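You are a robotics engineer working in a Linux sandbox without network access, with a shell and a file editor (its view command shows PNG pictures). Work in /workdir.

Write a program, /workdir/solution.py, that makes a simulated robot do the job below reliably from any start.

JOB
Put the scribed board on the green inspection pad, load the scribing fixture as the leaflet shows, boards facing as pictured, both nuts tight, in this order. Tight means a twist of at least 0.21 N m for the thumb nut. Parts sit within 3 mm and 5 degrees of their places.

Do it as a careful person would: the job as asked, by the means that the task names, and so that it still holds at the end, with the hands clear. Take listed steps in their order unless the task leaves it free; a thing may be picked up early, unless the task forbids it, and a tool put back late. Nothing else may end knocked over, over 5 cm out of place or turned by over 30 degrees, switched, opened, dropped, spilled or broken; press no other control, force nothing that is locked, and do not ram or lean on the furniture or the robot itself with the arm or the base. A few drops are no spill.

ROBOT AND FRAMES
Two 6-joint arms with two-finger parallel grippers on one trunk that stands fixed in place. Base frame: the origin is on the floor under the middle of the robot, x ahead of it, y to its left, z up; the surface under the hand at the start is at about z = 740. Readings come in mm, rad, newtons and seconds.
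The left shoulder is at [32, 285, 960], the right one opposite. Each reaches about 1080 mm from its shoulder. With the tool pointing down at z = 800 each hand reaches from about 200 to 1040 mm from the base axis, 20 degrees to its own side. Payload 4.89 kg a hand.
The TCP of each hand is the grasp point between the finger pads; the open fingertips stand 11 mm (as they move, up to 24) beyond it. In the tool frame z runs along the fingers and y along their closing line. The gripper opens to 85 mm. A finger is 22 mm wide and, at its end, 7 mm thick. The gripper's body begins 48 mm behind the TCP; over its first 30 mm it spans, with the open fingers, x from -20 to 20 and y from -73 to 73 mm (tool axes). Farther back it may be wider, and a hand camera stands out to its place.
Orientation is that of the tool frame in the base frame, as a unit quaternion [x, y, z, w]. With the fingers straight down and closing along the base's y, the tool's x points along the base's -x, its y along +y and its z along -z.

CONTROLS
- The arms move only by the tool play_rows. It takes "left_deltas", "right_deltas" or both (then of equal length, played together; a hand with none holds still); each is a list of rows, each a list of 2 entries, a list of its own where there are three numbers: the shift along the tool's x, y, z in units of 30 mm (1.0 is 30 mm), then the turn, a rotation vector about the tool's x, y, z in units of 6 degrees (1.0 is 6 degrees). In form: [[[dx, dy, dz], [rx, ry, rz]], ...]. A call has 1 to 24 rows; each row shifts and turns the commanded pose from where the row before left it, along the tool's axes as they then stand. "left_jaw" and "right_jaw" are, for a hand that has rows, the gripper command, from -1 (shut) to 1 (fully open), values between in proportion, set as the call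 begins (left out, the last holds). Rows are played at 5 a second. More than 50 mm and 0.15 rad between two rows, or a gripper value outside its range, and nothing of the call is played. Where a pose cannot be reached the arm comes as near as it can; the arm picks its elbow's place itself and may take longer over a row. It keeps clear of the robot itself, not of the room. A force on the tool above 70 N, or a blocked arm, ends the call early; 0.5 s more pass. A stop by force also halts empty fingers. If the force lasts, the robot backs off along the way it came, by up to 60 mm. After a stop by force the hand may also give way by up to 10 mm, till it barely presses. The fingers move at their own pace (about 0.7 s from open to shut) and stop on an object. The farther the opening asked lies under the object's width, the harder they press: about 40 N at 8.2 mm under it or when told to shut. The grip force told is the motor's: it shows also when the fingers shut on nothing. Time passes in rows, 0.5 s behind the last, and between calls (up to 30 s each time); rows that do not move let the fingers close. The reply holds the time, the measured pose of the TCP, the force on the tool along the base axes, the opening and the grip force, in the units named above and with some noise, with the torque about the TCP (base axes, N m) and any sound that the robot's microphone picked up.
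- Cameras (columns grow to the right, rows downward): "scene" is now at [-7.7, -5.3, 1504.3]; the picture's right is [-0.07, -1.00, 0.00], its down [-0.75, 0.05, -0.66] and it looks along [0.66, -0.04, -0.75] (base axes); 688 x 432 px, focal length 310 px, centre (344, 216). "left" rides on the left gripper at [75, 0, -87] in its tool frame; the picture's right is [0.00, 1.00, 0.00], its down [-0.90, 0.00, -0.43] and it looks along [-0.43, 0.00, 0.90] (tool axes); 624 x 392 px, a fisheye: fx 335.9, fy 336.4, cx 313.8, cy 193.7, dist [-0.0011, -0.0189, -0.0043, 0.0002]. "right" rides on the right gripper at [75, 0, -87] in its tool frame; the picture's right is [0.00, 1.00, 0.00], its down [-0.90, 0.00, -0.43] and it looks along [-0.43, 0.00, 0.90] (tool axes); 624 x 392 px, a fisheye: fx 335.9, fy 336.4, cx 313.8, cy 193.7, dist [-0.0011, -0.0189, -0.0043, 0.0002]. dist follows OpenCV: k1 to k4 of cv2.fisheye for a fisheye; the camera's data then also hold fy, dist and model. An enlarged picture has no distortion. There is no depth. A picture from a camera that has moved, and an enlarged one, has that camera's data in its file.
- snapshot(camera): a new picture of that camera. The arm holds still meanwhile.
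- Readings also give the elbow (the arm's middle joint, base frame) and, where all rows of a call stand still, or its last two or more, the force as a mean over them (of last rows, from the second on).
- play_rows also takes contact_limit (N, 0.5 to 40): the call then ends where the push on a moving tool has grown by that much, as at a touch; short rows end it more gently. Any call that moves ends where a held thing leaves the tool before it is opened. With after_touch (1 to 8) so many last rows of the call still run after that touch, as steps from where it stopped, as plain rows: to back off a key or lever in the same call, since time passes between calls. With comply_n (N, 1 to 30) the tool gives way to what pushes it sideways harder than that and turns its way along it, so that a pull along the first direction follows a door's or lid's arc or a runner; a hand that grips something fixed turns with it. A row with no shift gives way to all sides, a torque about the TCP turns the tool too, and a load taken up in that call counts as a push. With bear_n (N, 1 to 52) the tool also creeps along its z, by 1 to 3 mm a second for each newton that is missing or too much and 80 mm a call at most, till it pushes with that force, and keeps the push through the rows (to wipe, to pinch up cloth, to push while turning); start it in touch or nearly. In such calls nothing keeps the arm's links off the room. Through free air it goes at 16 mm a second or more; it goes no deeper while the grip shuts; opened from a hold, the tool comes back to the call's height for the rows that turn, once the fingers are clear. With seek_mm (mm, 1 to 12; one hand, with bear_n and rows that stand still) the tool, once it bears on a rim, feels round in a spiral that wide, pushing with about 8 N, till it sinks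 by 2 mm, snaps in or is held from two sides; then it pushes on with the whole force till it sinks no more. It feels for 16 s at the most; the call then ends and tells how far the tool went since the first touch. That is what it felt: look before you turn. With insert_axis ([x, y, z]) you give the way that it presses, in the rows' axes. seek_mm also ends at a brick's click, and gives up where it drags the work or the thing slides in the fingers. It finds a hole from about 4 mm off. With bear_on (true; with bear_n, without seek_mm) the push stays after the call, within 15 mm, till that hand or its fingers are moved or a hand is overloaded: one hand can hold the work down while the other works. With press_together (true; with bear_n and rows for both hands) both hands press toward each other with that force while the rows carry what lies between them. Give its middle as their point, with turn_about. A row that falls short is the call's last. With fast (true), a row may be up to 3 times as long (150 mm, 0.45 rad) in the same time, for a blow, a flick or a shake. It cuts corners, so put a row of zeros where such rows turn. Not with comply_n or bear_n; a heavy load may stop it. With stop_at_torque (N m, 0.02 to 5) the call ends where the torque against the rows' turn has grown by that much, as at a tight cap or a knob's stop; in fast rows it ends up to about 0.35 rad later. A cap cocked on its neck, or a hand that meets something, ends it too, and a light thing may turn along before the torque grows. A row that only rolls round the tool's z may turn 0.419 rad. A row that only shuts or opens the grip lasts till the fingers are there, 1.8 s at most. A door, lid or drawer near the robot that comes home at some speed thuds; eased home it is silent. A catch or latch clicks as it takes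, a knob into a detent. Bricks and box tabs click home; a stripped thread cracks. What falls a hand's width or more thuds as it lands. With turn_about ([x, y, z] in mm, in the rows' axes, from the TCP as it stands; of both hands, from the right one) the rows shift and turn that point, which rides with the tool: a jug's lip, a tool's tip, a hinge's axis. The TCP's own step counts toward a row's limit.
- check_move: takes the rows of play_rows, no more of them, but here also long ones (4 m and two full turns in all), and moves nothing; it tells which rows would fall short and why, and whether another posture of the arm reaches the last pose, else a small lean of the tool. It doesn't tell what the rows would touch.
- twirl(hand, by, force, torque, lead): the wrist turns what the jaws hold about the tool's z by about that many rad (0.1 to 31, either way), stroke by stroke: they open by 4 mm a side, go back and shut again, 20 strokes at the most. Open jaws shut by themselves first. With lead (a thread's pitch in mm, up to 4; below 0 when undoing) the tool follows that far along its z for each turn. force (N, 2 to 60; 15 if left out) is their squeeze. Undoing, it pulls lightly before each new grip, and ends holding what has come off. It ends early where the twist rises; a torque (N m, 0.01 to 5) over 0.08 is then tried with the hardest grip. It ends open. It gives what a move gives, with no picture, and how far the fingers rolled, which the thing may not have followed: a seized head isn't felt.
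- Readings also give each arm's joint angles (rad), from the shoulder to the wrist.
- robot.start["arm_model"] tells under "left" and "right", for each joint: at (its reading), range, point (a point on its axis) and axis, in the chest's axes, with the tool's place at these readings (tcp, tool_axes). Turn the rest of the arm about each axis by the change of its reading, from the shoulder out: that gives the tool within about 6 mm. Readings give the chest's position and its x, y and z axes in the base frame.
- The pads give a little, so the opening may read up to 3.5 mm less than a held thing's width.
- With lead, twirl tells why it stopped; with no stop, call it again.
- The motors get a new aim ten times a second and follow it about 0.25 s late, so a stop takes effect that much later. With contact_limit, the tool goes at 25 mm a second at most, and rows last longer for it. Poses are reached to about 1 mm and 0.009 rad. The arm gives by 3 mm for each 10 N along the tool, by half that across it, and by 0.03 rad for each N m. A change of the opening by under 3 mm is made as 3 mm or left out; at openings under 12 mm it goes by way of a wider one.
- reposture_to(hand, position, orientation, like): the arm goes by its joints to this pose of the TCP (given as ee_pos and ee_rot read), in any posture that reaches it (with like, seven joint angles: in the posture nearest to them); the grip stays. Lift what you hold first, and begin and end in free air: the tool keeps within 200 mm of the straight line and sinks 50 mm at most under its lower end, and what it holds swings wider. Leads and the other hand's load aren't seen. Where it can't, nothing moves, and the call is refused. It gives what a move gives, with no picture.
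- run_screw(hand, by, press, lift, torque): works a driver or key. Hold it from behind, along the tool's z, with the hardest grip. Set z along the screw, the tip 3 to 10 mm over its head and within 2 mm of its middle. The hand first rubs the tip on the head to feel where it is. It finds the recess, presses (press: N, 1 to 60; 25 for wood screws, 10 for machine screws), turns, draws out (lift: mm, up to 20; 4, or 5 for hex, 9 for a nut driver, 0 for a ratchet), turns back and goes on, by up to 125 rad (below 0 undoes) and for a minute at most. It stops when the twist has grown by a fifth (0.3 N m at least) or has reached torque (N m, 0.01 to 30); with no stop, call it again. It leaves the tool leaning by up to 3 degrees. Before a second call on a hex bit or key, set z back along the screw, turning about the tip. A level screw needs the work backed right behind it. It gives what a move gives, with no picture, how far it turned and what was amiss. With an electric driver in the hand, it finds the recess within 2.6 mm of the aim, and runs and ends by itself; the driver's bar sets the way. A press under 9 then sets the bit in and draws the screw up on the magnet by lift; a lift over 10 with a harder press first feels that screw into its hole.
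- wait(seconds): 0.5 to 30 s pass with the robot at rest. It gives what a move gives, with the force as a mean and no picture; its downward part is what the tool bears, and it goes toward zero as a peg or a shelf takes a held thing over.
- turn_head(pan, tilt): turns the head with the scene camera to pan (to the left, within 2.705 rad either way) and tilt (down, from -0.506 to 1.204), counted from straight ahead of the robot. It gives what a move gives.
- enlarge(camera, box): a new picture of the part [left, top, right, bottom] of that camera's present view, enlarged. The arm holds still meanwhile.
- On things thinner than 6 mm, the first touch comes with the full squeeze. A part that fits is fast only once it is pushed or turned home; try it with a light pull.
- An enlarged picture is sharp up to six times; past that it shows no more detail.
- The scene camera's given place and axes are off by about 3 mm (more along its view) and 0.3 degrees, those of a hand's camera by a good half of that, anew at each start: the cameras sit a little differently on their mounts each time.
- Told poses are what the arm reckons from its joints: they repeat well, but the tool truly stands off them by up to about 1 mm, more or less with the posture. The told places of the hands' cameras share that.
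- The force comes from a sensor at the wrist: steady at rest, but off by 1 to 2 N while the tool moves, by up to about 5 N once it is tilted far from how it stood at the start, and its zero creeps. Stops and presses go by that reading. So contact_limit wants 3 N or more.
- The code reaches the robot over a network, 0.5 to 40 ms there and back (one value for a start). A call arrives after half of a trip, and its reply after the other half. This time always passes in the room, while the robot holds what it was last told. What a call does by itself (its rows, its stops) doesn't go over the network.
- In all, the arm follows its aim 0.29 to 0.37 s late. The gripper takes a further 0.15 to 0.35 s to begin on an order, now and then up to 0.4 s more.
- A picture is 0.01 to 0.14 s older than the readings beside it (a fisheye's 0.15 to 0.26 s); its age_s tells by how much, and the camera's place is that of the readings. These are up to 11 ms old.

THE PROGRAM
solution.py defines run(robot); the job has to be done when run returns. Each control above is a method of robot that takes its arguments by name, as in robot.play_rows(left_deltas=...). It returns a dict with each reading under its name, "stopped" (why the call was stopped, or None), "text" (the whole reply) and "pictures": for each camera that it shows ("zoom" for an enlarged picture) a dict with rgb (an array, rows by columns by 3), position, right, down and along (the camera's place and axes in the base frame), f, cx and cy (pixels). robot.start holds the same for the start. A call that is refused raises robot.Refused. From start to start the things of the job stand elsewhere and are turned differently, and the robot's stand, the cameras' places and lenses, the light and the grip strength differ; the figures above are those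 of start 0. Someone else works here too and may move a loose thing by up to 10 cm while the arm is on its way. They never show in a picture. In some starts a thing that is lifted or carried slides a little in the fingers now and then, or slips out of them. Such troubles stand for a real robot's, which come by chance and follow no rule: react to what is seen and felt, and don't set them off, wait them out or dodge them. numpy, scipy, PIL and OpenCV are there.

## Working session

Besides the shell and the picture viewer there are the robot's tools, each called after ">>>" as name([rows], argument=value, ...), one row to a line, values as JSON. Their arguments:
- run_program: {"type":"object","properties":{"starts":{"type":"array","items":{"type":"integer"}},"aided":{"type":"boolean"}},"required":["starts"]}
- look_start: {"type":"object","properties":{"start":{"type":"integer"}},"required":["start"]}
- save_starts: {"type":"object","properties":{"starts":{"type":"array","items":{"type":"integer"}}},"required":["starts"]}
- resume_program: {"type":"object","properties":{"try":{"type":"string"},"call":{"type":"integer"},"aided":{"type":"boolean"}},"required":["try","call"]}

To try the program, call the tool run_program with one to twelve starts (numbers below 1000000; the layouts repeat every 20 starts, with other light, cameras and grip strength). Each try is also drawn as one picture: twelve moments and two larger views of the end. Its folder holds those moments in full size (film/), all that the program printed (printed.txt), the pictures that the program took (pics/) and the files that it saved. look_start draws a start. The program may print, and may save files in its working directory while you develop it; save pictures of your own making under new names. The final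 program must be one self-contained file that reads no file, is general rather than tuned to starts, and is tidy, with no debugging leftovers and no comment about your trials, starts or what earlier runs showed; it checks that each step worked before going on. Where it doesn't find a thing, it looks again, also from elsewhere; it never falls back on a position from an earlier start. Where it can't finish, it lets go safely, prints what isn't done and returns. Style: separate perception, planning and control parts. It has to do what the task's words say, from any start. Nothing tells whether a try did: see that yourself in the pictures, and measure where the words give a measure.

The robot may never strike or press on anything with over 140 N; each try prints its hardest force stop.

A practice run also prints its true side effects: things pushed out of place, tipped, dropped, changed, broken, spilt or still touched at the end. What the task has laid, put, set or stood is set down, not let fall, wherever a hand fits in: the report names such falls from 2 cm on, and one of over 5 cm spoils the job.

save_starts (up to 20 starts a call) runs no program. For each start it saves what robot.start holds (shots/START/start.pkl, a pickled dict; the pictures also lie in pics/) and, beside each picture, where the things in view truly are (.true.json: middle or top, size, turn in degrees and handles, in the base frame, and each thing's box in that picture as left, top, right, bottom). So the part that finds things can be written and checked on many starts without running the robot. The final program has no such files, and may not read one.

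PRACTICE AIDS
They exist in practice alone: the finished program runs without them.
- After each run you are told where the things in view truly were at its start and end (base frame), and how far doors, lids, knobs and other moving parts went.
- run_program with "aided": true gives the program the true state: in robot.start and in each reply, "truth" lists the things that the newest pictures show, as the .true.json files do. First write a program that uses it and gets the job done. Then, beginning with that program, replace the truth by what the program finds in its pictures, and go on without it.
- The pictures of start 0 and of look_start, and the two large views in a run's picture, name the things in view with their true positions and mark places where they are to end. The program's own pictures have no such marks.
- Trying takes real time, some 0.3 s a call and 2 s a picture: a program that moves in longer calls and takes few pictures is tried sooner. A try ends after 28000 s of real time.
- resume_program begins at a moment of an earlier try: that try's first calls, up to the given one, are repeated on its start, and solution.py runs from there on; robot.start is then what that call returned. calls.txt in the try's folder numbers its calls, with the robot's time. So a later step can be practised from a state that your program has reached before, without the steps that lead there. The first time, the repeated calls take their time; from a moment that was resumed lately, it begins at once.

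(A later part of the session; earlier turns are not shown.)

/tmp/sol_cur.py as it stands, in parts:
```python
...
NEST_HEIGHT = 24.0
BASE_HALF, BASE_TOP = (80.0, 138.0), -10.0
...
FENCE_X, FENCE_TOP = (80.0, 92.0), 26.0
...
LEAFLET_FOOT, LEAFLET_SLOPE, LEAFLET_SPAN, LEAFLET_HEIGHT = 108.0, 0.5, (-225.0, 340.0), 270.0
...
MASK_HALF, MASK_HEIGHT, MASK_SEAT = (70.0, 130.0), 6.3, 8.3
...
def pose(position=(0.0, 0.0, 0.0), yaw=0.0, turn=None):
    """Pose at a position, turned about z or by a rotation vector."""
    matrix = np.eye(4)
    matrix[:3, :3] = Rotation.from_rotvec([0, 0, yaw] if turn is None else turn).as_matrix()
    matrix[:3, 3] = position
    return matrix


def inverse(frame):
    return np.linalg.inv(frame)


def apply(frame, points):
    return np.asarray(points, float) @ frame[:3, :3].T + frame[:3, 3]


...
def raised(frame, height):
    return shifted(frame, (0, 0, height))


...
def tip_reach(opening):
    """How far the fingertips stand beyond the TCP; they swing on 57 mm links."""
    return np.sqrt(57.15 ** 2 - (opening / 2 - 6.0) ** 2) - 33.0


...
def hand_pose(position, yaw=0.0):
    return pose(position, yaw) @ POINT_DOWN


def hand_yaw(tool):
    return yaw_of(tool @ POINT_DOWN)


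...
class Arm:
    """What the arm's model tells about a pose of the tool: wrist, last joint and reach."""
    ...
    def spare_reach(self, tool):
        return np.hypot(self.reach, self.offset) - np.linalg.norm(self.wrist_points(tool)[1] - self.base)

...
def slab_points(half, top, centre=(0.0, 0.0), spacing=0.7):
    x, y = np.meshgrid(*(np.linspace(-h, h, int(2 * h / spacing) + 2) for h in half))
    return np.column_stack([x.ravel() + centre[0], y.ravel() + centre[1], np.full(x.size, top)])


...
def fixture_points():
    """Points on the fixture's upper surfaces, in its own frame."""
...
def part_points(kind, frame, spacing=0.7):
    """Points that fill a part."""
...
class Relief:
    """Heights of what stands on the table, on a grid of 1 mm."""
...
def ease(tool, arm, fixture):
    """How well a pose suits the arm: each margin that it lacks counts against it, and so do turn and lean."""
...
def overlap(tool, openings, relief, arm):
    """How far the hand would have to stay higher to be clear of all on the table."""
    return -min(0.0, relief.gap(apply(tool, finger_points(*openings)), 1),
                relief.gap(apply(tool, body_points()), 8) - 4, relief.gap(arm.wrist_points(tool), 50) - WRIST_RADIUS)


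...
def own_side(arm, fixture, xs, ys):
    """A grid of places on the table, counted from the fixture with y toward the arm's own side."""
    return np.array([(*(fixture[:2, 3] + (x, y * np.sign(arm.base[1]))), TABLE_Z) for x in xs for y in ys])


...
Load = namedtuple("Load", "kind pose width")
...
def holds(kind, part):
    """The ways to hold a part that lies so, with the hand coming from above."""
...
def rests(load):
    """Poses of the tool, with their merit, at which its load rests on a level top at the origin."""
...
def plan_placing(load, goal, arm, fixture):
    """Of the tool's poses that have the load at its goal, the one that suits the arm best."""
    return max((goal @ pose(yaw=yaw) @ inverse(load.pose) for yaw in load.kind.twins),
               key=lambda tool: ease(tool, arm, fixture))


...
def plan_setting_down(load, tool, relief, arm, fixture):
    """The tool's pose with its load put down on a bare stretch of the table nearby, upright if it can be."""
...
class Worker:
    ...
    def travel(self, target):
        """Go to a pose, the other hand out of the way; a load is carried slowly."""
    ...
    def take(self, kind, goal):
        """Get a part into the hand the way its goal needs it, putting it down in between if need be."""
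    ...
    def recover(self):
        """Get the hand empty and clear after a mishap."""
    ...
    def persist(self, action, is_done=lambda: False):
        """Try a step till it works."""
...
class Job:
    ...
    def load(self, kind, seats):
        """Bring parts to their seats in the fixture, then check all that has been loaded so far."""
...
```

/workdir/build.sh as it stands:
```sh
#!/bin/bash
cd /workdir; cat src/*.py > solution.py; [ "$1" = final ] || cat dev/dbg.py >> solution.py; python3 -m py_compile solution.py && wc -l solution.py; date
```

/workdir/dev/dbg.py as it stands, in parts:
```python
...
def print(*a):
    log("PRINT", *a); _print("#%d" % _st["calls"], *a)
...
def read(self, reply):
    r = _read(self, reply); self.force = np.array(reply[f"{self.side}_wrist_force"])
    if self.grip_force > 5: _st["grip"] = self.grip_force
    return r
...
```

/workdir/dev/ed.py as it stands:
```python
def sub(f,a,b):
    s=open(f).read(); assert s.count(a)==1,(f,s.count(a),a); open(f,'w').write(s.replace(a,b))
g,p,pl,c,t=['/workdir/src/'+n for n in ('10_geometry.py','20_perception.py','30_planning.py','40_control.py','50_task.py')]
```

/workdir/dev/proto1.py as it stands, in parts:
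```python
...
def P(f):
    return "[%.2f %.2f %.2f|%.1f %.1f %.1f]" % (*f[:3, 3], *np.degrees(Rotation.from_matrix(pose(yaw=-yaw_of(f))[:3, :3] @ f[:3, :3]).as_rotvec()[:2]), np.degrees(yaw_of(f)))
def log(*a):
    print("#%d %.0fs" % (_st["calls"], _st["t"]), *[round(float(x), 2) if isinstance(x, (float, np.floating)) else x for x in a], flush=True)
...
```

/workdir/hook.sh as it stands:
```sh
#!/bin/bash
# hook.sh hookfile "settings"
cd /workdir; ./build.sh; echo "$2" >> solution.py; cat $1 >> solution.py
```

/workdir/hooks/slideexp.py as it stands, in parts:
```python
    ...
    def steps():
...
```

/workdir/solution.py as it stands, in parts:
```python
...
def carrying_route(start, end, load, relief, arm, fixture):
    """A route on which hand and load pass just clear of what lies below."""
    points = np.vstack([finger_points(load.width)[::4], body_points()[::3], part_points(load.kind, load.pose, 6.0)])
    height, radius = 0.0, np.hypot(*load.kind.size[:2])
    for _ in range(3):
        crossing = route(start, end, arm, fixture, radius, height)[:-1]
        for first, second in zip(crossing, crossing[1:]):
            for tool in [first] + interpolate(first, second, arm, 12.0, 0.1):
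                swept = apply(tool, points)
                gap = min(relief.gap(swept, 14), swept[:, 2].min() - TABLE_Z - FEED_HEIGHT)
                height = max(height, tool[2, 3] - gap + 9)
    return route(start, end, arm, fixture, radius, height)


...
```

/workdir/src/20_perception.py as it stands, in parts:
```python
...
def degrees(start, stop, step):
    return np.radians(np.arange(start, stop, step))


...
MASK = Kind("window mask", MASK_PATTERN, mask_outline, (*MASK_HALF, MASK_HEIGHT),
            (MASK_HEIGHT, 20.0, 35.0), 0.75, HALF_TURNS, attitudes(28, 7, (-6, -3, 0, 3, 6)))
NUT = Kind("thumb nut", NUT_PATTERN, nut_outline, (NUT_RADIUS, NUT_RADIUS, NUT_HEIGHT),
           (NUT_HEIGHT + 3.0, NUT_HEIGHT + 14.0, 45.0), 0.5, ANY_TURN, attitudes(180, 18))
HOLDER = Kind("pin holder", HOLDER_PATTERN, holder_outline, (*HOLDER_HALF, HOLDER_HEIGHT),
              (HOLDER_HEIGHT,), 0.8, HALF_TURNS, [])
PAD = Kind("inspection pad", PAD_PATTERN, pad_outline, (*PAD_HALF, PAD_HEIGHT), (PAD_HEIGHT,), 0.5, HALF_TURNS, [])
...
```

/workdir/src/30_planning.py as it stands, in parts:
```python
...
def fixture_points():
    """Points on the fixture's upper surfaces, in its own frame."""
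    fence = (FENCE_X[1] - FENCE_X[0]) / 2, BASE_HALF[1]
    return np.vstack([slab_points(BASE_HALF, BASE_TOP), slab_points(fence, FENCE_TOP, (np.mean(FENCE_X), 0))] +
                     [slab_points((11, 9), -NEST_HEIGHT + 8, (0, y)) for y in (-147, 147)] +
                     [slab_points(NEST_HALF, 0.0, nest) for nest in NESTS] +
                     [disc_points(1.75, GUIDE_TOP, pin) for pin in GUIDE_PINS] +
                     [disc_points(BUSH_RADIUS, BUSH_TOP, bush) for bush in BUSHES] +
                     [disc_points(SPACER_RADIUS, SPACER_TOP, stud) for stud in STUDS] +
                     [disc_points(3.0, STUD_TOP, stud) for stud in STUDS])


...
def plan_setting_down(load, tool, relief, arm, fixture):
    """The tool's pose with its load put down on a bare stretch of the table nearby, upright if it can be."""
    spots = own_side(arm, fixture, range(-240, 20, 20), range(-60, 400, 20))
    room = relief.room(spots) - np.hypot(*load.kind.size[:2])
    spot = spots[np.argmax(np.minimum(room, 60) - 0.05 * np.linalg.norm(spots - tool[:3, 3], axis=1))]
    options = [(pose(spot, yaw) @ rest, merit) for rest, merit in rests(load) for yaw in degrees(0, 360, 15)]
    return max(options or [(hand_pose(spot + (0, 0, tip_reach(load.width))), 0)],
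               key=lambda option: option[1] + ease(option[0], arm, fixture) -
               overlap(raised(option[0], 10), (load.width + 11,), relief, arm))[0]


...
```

View /workdir/out/t.jpg

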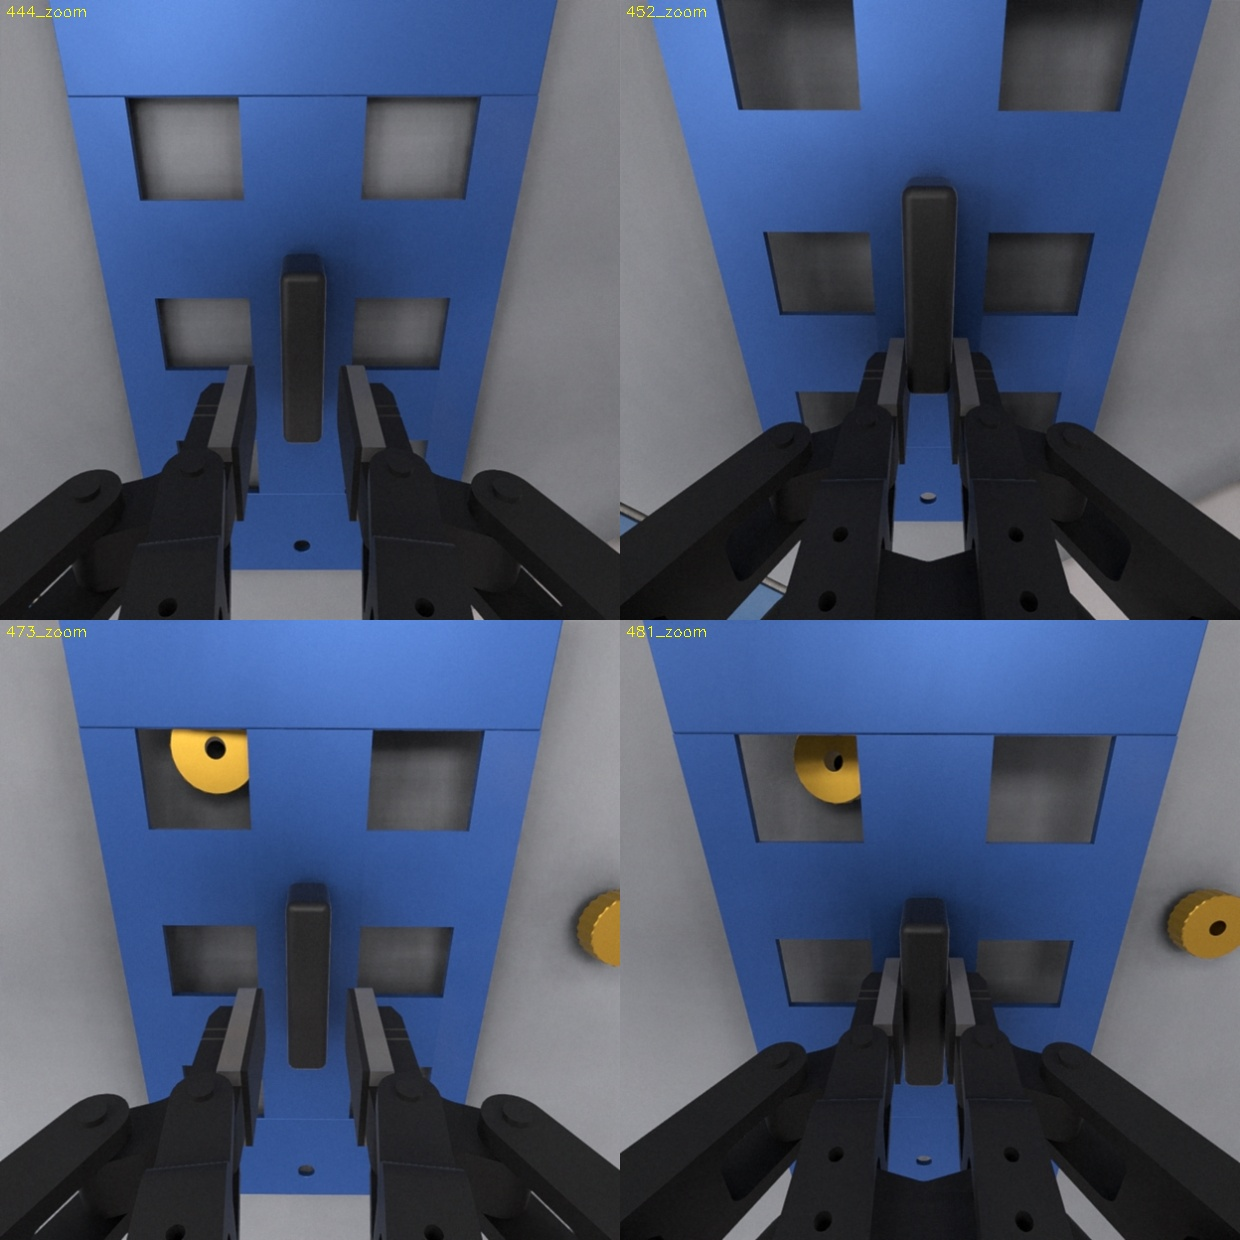

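```bash
cd /workdir && python3 - <<'EOF'
exec(open('dev/ed.py').read())
sub(pl,'''    """Points on the fixture's upper surfaces, in its own frame."""
    fence = (FENCE_X[1] - FENCE_X[0]) / 2, BASE_HALF[1]
    return np.vstack([slab_points(BASE_HALF, BASE_TOP), slab_points(fence, FENCE_TOP, (np.mean(FENCE_X), 0))] +
''','''    """Points on the fixture's upper surfaces and along the leaflet's foot, in the fixture's frame."""
    fence = (FENCE_X[1] - FENCE_X[0]) / 2, BASE_HALF[1]
    return np.vstack([slab_points(BASE_HALF, BASE_TOP), slab_points(fence, FENCE_TOP, (np.mean(FENCE_X), 0))] +
                     [slab_points((0, np.ptp(LEAFLET_SPAN) / 2), 2 - NEST_HEIGHT,
                                  (LEAFLET_FOOT, np.mean(LEAFLET_SPAN)))] +
''')
sub(pl,'''    spots = own_side(arm, fixture, range(-240, 20, 20), range(-60, 400, 20))
    room = relief.room(spots) - np.hypot(*load.kind.size[:2])
    spot = spots[np.argmax(np.minimum(room, 60) - 0.05 * np.linalg.norm(spots - tool[:3, 3], axis=1))]
    options = [(pose(spot, yaw) @ rest, merit) for rest, merit in rests(load) for yaw in degrees(0, 360, 15)]
    return max(options or [(hand_pose(spot + (0, 0, tip_reach(load.width))), 0)],
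               key=lambda option: option[1] + ease(option[0], arm, fixture) -
               overlap(raised(option[0], 10), (load.width + 11,), relief, arm))[0]
''','''    spots = own_side(arm, fixture, range(-240, 140 if load.kind is MASK else 20, 20), range(-60, 400, 20))
    room = relief.room(spots) - np.hypot(*load.kind.size[:2])
    spot = spots[np.argmax(np.minimum(room, 60) - 0.05 * np.linalg.norm(spots - tool[:3, 3], axis=1))]
    options = [(pose(spot, yaw) @ rest, merit) for rest, merit in rests(load) for yaw in degrees(0, 360, 15)]
    points = part_points(load.kind, load.pose, 6.0)

    def worth(option):
        target, merit = option
        return (merit + ease(target, arm, fixture) + min(relief.room(apply(target, points)).min(), 40) -
                overlap(raised(target, 10), (load.width + 11,), relief, arm))

    return max(options or [(hand_pose(spot + (0, 0, tip_reach(load.width))), 0)], key=worth)[0]
''')
EOF
cat > dev/t_aside.py <<'EOF'
exec(open('/workdir/dev/off.py').read())
import json
for s in range(20):
    d=pickle.load(open(f'shots/{s}/start.pkl','rb')); T={}
    for c in ('scene','left','right'):
        for t in json.load(open(f'shots/{s}/pics/000_{c}.true.json'))['things']:
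            T[(t['name'],tuple(np.round(t.get('centre',t.get('top')))))]=t
    g=lambda n:[t for k,t in T.items() if n in k[0]]
    sc=g('scribed board')[0]['centre']; fx=pose((sc[0]+36,sc[1],764))
    arm=Arm(d['arm_model']['right'],np.array(d['chest position']))
    things=[(NUT,pose((*t['centre'][:2],754.6))) for t in g('thumb nut')]+[(HOLDER,pose((*t['centre'][:2],756),np.radians(t['yaw']))) for t in g('holder')]+[(PAD,pose((sc[0]-114,sc[1],742)))]
    relief=Relief(np.vstack([apply(fx,fixture_points())]+[part_points(*t) for t in things]))
    h=next(holds(MASK,pose((0,0,746.3)))); load=Load(MASK,inverse(h.pose),12.0)
    tool=hand_pose((fx[0,3],fx[1,3],850)); t=plan_setting_down(load,tool,relief,arm,fx); m=t@load.pose
    pts=part_points(MASK,m,6.0)
    print(s,len(things),'orig',np.round(np.array(g('mask')[0]['centre'][:2])-fx[:2,3]),'aside',np.round(m[:2,3]-fx[:2,3]),round(np.degrees(hand_yaw(t))),'room %.0f'%relief.room(pts).min(),'ease %.1f'%ease(t,arm,fx),'reach %.0f'%arm.spare_reach(t))
EOF
python3 dev/t_aside.py
```

```text
0 4 orig [ 129. -419.] aside [ -20. -380.] 60 room 28 ease -0.5 reach 336
1 4 orig [  77. -369.] aside [  20. -380.] 0 room 63 ease 0.0 reach 244
2 4 orig [ 150. -381.] aside [-240. -380.] -45 room 58 ease -0.4 reach 496
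3 4 orig [ 143. -367.] aside [  80. -380.] 0 room 47 ease 0.0 reach 139
4 4 orig [ 137. -375.] aside [  80. -380.] -45 room 52 ease -0.4 reach 139
5 4 orig [  94. -375.] aside [  40. -380.] 60 room 38 ease -0.5 reach 277
6 4 orig [ 106. -366.] aside [  80. -380.] -15 room 39 ease -0.1 reach 185
7 4 orig [  90. -386.] aside [ 120. -380.] 45 room 31 ease -0.4 reach 140
8 4 orig [  79. -329.] aside [  60. -380.] 0 room 54 ease 0.0 reach 258
9 4 orig [  78. -405.] aside [  80. -380.] -15 room 27 ease -0.1 reach 238
10 4 orig [  95. -371.] aside [   0. -380.] 0 room 53 ease 0.0 reach 264
11 4 orig [  81. -388.] aside [  60. -380.] 75 room 32 ease -0.7 reach 159
12 4 orig [  28. -387.] aside [  80. -380.] 0 room 31 ease 0.0 reach 188
13 4 orig [ 101. -371.] aside [ -20. -380.] 0 room 47 ease 0.0 reach 283
14 4 orig [  90. -385.] aside [   0. -380.] 0 room 62 ease 0.0 reach 316
15 4 orig [  96. -356.] aside [ 120. -380.] 0 room 53 ease 0.0 reach 198
16 4 orig [  76. -405.] aside [  60. -380.] 0 room 49 ease 0.0 reach 205
17 4 orig [ 132. -361.] aside [ 120. -380.] 45 room 47 ease -0.4 reach 146
18 4 orig [  96. -369.] aside [ -40. -380.] -30 room 43 ease -0.3 reach 307
19 4 orig [ 127. -376.] aside [  40. -380.] 15 room 53 ease -0.1 reach 277
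```

```bash
cd /workdir && cat > hooks/aside.py <<'EOF'
def _HOOK(job):
    def test():
        w = job.right
        w.persist(lambda: w.take(MASK, w.fixture @ pose((0, 0, MASK_SEAT))))
        w.travel(raised(plan_placing(w.hand.load, w.fixture @ pose((0, 0, MASK_SEAT)), w.hand.arm, w.fixture), 45))
        w.recover()
        _print("aside", P(job.bench.seen[MASK.name][0]))
    job.steps = job.steps[:2] + [("t", test), ("m", job.lay_mask)]
EOF
./hook.sh hooks/aside.py ""
```

```text
2194 solution.py
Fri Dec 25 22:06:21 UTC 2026
```

>>> run_program(starts=[64,7,9,0], aided=true)

```text
start 64: the program ran to its end; ended at 240 s after 140 calls; force stops 0; side effects: none; picture: runs/057_start64/film.png
truly, at the start (base frame, mm): scribed board middle [729.0, -20.0, 765.0], turned -90.0 degrees; green inspection pad top [615.0, -20.0, 742.0], turned 90.0 degrees; small copper board middle [828.0, 320.0, 759.0], turned -88.0 degrees; small copper board middle [829.0, 256.0, 759.0], turned 88.0 degrees; small copper board middle [829.0, 192.0, 759.0], turned -93.0 degrees; small copper board middle [756.0, 319.0, 759.0], turned 93.0 degrees; small copper board middle [757.0, 255.0, 759.0], turned -89.0 degrees; small copper board middle [757.0, 191.0, 759.0], turned 87.0 degrees; window mask middle [902.0, -395.0, 755.0], turned 138.0 degrees; locating pin middle [602.0, -188.0, 766.0], turned 51.0 degrees; locating pin middle [574.0, -224.0, 766.0], turned 51.0 degrees; thumb nut middle [808.0, 10.0, 761.0], turned -78.0 degrees; thumb nut middle [660.0, -409.0, 747.0], turned -147.0 degrees; feed plate middle [793.0, 255.0, 749.0], turned -90.0 degrees; pin holder middle [557.0, -245.0, 748.0], turned -129.0 degrees; leaflet middle [986.0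, 39.0, 873.0], turned -88.0 degrees
truly, at the end (base frame, mm): scribed board middle [729.0, -20.0, 765.0], turned -90.0 degrees; green inspection pad top [615.0, -20.0, 742.0], turned 90.0 degrees; small copper board middle [828.0, 320.0, 759.0], turned -88.0 degrees; small copper board middle [829.0, 256.0, 759.0], turned 88.0 degrees; small copper board middle [829.0, 192.0, 759.0], turned -93.0 degrees; small copper board middle [756.0, 319.0, 759.0], turned 93.0 degrees; small copper board middle [757.0, 255.0, 759.0], turned -89.0 degrees; small copper board middle [757.0, 191.0, 759.0], turned 87.0 degrees; window mask middle [766.0, -21.0, 781.0], turned 90.0 degrees; locating pin middle [602.0, -188.0, 766.0], turned 51.0 degrees; locating pin middle [574.0, -224.0, 766.0], turned 51.0 degrees; thumb nut middle [724.0, -261.0, 747.0], turned -83.0 degrees; thumb nut middle [660.0, -409.0, 747.0], turned -147.0 degrees; pin holder middle [557.0, -245.0, 748.0], turned -129.0 degrees
aside [845.68 -401.21 746.57|-0.1 -0.2 89.7]

start 7: the program ran to its end; ended at 205 s after 116 calls; force stops 0; side effects: none; picture: runs/057_start7/film.png
truly, at the start (base frame, mm): scribed board middle [679.0, 80.0, 765.0], turned -90.0 degrees; green inspection pad top [565.0, 80.0, 742.0], turned 90.0 degrees; small copper board middle [621.0, 441.0, 759.0], turned -62.0 degrees; small copper board middle [649.0, 384.0, 759.0], turned 114.0 degrees; small copper board middle [677.0, 326.0, 759.0], turned -67.0 degrees; small copper board middle [556.0, 410.0, 759.0], turned 119.0 degrees; small copper board middle [584.0, 352.0, 759.0], turned -63.0 degrees; small copper board middle [612.0, 295.0, 759.0], turned 113.0 degrees; window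 mask middle [805.0, -306.0, 755.0], turned 90.0 degrees; locating pin middle [522.0, -81.0, 766.0], turned 75.0 degrees; locating pin middle [511.0, -125.0, 766.0], turned 75.0 degrees; thumb nut middle [694.0, -78.0, 747.0], turned -117.0 degrees; thumb nut middle [673.0, -297.0, 747.0], turned -16.0 degrees; pin holder middle [504.0, -151.0, 748.0], turned -105.0 degrees; feed plate middle [617.0, 368.0, 749.0], turned -64.0 degrees
truly, at the end (base frame, mm): scribed board middle [679.0, 80.0, 765.0], turned -90.0 degrees; green inspection pad top [565.0, 80.0, 742.0], turned 90.0 degrees; small copper board middle [621.0, 441.0, 759.0], turned -62.0 degrees; small copper board middle [649.0, 384.0, 759.0], turned 114.0 degrees; small copper board middle [677.0, 326.0, 759.0], turned -67.0 degrees; small copper board middle [556.0, 410.0, 759.0], turned 119.0 degrees; small copper board middle [584.0, 352.0, 759.0], turned -63.0 degrees; small copper board middle [612.0, 295.0, 759.0], turned 113.0 degrees; window mask middle [716.0, 80.0, 781.0], turned -90.0 degrees; locating pin middle [522.0, -81.0, 766.0], turned 75.0 degrees; locating pin middle [511.0, -125.0, 766.0], turned 75.0 degrees; thumb nut middle [694.0, -78.0, 747.0], turned -117.0 degrees; thumb nut middle [673.0, -297.0, 747.0], turned -16.0 degrees; feed plate middle [617.0, 368.0, 749.0], turned -64.0 degrees
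aside [835.02 -300.67 746.65|0.1 -0.0 -45.0]

start 9: the program ran to its end; ended at 210 s after 119 calls; force stops 0; side effects: none; picture: runs/057_start9/film.png
truly, at the start (base frame, mm): scribed board middle [629.0, -20.0, 765.0], turned -90.0 degrees; green inspection pad top [515.0, -20.0, 742.0], turned 90.0 degrees; small copper board middle [650.0, 409.0, 759.0], turned -60.0 degrees; small copper board middle [680.0, 352.0, 759.0], turned 116.0 degrees; small copper board middle [710.0, 296.0, 759.0], turned -65.0 degrees; small copper board middle [586.0, 374.0, 759.0], turned 121.0 degrees; small copper board middle [616.0, 318.0, 759.0], turned -61.0 degrees; small copper board middle [647.0, 262.0, 759.0], turned 115.0 degrees; window mask middle [743.0, -425.0, 755.0], turned -102.0 degrees; locating pin middle [583.0, -239.0, 766.0], turned 81.0 degrees; locating pin middle [577.0, -283.0, 766.0], turned 81.0 degrees; thumb nut middle [501.0, -361.0, 747.0], turned 173.0 degrees; thumb nut middle [482.0, -113.0, 747.0], turned -172.0 degrees; pin holder middle [573.0, -310.0, 748.0], turned -99.0 degrees; feed plate middle [648.0, 335.0, 749.0], turned -62.0 degrees; leaflet middle [879.0, -14.0, 873.0], turned -88.0 degrees
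truly, at the end (base frame, mm): scribed board middle [629.0, -20.0, 765.0], turned -90.0 degrees; green inspection pad top [515.0, -20.0, 742.0], turned 90.0 degrees; small copper board middle [650.0, 409.0, 759.0], turned -60.0 degrees; small copper board middle [680.0, 352.0, 759.0], turned 116.0 degrees; small copper board middle [710.0, 296.0, 759.0], turned -65.0 degrees; small copper board middle [586.0, 374.0, 759.0], turned 121.0 degrees; small copper board middle [616.0, 318.0, 759.0], turned -61.0 degrees; small copper board middle [647.0, 262.0, 759.0], turned 115.0 degrees; window mask middle [666.0, -21.0, 781.0], turned -90.0 degrees; locating pin middle [583.0, -239.0, 766.0], turned 81.0 degrees; locating pin middle [577.0, -283.0, 766.0], turned 81.0 degrees; thumb nut middle [501.0, -361.0, 747.0], turned 173.0 degrees; thumb nut middle [482.0, -113.0, 747.0], turned -172.0 degrees; pin holder middle [573.0, -310.0, 748.0], turned -99.0 degrees; feed plate middle [648.0, 335.0, 749.0], turned -62.0 degrees
aside [745.62 -400.97 747.58|-0.2 -0.2 -14.7]

start 0: the program ran to its end; ended at 201 s after 123 calls; force stops 0; side effects: none; picture: runs/057_start0/film.png
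truly, at the start (base frame, mm): scribed board middle [629.0, -20.0, 765.0], turned -90.0 degrees; green inspection pad top [515.0, -20.0, 742.0], turned 90.0 degrees; small copper board middle [677.0, 386.0, 759.0], turned -113.0 degrees; small copper board middle [650.0, 328.0, 759.0], turned 63.0 degrees; small copper board middle [623.0, 270.0, 759.0], turned -118.0 degrees; small copper board middle [611.0, 416.0, 759.0], turned 68.0 degrees; small copper board middle [585.0, 358.0, 759.0], turned -114.0 degrees; small copper board middle [558.0, 300.0, 759.0], turned 62.0 degrees; window mask middle [794.0, -439.0, 755.0], turned -45.0 degrees; locating pin middle [546.0, -193.0, 766.0], turned 66.0 degrees; locating pin middle [528.0, -234.0, 766.0], turned 66.0 degrees; thumb nut middle [719.0, -244.0, 747.0], turned -32.0 degrees; thumb nut middle [540.0, -125.0, 747.0], turned 10.0 degrees; pin holder middle [517.0, -259.0, 748.0], turned -114.0 degrees; feed plate middle [617.0, 343.0, 749.0], turned -115.0 degrees; leaflet middle [879.0, -12.0, 873.0], turned -90.0 degrees
truly, at the end (base frame, mm): scribed board middle [629.0, -20.0, 765.0], turned -90.0 degrees; green inspection pad top [515.0, -20.0, 742.0], turned 90.0 degrees; small copper board middle [677.0, 386.0, 759.0], turned -113.0 degrees; small copper board middle [650.0, 328.0, 759.0], turned 63.0 degrees; small copper board middle [623.0, 270.0, 759.0], turned -118.0 degrees; small copper board middle [611.0, 416.0, 759.0], turned 68.0 degrees; small copper board middle [585.0, 358.0, 759.0], turned -114.0 degrees; small copper board middle [558.0, 300.0, 759.0], turned 62.0 degrees; window mask middle [665.0, -20.0, 781.0], turned -90.0 degrees; locating pin middle [546.0, -193.0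, 766.0], turned 66.0 degrees; locating pin middle [528.0, -234.0, 766.0], turned 66.0 degrees; thumb nut middle [719.0, -244.0, 747.0], turned -32.0 degrees; thumb nut middle [540.0, -125.0, 747.0], turned 10.0 degrees; pin holder middle [517.0, -259.0, 748.0], turned -114.0 degrees; feed plate middle [617.0, 343.0, 749.0], turned -115.0 degrees
aside [664.55 -399.57 751.92|-0.0 -0.1 60.2]
```

```bash
cd /workdir && ./build.sh final; grep -E "mask|feel|STOP|SOUND" runs/057_start0/log.txt | cut -c1-220 | tail -18
```

```text
1998 solution.py
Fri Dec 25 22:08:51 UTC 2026
#7 6s survey [672.00 -20.00 764.00|0.0 0.0 0.0] {'board0': [636.0, -20.0], 'board1': [617.0, 419.0], 'board2': [563.0, 302.0], 'board3': [683.0, 389.0], 'board4': [630.0, 272.0], 'board5': [656.0, 331.0], 'board6': [708.
#25 40s feel True [-0.05 -0.8   5.99] [0.1 0.4 0.5]
#46 76s feel True [-0.19  0.6   5.83] [ 0.6 -0.1  0.5]
#68 103s recognise mask [ 802. -442.] 120.0 ['[793.03 -438.62 745.87|0.1 0.1 45.1] 1.00'] cpu 0.54
#68 103s grasp window mask [793.03 -438.62 745.87|0.0 0.0 45.1] -> [793.03 -438.62 773.02|0.0 0.0 -44.9] dz 27.15 [12.0, 24.0, 0.0] ov -0.0 cpu 0.03
#72 109s measure mask [793.26 -438.48 746.50|-0.1 0.0 45.1] rel [0.26 -0.06 0.63|-0.1 0.0 -0.0] [1.0] tool [1.64 3.36 -59.70|-0.3 0.0 90.1] open 24.3
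#76 117s feel False [-0.16 -0.12 -0.25] [ 0.  -0.4  0.7]
#80 121s measure mask [793.65 -438.36 764.02|0.0 0.1 44.9] rel [0.33 -0.12 -0.28|-0.1 0.1 -0.2] [1.0] tool [0.35 0.55 -27.28|-0.2 0.1 90.0] open 14.1
#89 144s feel True [ 0.06 -0.36 17.62] [ 0.3 -0.3 -2.5]
#98 155s recognise mask [ 665. -400.] 120.0 ['[664.25 -399.82 745.67|0.1 0.1 60.1] 1.00'] cpu 0.57
#98 155s grasp window mask [664.25 -399.82 745.67|0.0 0.0 60.1] -> [664.25 -399.82 772.82|0.0 0.0 -29.9] dz 27.15 [12.0, 24.0, 0.0] ov -0.0 cpu 0.03
#102 162s measure mask [664.47 -399.48 746.50|-0.0 -0.0 60.1] rel [0.40 -0.02 0.83|-0.0 -0.0 -0.0] [1.0] tool [0.94 0.82 -58.40|0.1 0.1 90.2] open 24.0
#105 168s feel False [-0.37 -0.42 -0.65] [ 0.  -0.9  0.4]
#109 172s measure mask [664.89 -399.63 763.96|0.0 -0.1 60.2] rel [-0.21 -0.07 -0.25|-0.1 0.0 -0.1] [1.0] tool [0.22 0.27 -26.74|0.1 0.1 89.8] open 14.1
#112 179s measure mask [663.16 -18.95 802.97|-0.2 0.2 0.4] rel [-0.75 0.70 -8.09|0.0 -0.0 0.2] [0.0, 1.0] tool [-0.50 -0.49 -34.83|0.1 0.1 90.0] open 14.1
#116 191s feel False [0.25 0.32 1.11] [ 0.6 -0.8  0.5]
#118 192s measure mask [664.72 -19.36 771.96|-0.2 0.1 -0.1] rel [0.16 -0.31 0.09|-0.0 -0.0 -0.1] [1.0] tool [-0.18 -0.33 -34.74|0.1 0.1 89.9] open 14.1
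#122 196s measure mask [664.26 -19.25 772.03|-0.1 0.5 -0.0] rel [-0.20 0.01 -0.24|-0.1 0.4 0.1] [0.97] tool [0.32 -0.45 -63.27|-0.3 0.5 90.0] open 25.6
```

```bash
cd /workdir && cat > dev/t_slides2.py <<'EOF'
import glob,re,collections,numpy as np
S=collections.defaultdict(list); N=collections.Counter()
for f in sorted(glob.glob('/workdir/runs/0[2-5]*/log.txt')):
    first=None
    for l in open(f):
        if ' grasp ' in l: first=None; seq=0
        m=re.search(r'measure (\w+) \[.*?\] rel \[(\S+) (\S+) (\S+)\|.*?tool \[(\S+) (\S+) (\S+)\|.*open (\S+)',l)
        if m:
            k=m.group(1); o=float(m.group(8)); w=dict(mask=12,board=38,pin=10,nut=27.6)[k]
            if abs(o-w)<3.4:
                z=float(m.group(7))
                if first is None: first=z; N[k]+=1; 
                rel=float(m.group(4))
                if rel<-2.0: S[k].append((round(rel,1),f.split('/')[-2]))
for k in S: print(k,N[k],len(S[k]),sorted(x for x,_ in S[k]), sorted(S[k])[:3])
EOF
python3 dev/t_slides2.py
```

```text
board 486 37 [-7.0, -6.5, -6.4, -6.4, -6.4, -6.2, -6.0, -5.6, -5.5, -5.3, -5.1, -5.1, -5.0, -5.0, -5.0, -4.9, -4.8, -4.6, -4.3, -4.3, -4.2, -4.0, -3.5, -3.5, -3.3, -3.3, -3.3, -2.9, -2.9, -2.8, -2.7, -2.4, -2.3, -2.3, -2.2, -2.1, -2.1] [(-7.0, '039_start1'), (-6.5, '039_start12'), (-6.4, '039_start1')]
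nut 107 9 [-7.8, -6.2, -5.7, -5.7, -2.4, -2.3, -2.2, -2.1, -2.1] [(-7.8, '039_start15'), (-6.2, '039_start1'), (-5.7, '029_start37')]
mask 63 10 [-8.1, -6.9, -6.4, -6.2, -5.2, -4.2, -4.0, -4.0, -3.6, -3.2] [(-8.1, '057_start0'), (-6.9, '038_start59'), (-6.4, '039_start1')]
pin 109 6 [-7.3, -7.1, -6.7, -6.6, -6.4, -6.3] [(-7.3, '039_start7'), (-7.1, '039_start15'), (-6.7, '039_start1')]
```

```bash
cd /workdir && python3 - <<'EOF'
exec(open('dev/ed.py').read())
sub(pl,"tool[2, 3] - gap + 9)","tool[2, 3] - gap + 11)")
sub(pl,'"""A route on which hand and load pass just clear of what lies below."""','"""A low route, on which the load stays clear of what lies below even if it slides a little."""')
EOF
./build.sh final && awk 'length>120{print FNR": "length}' solution.py; cp solution.py final_3.py; rm -rf src_bak_5; cp -r src src_bak_5; md5sum solution.py
```

```text
1998 solution.py
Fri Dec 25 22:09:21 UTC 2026
d230035aca35e695919a232077ca9e0a  solution.py
```

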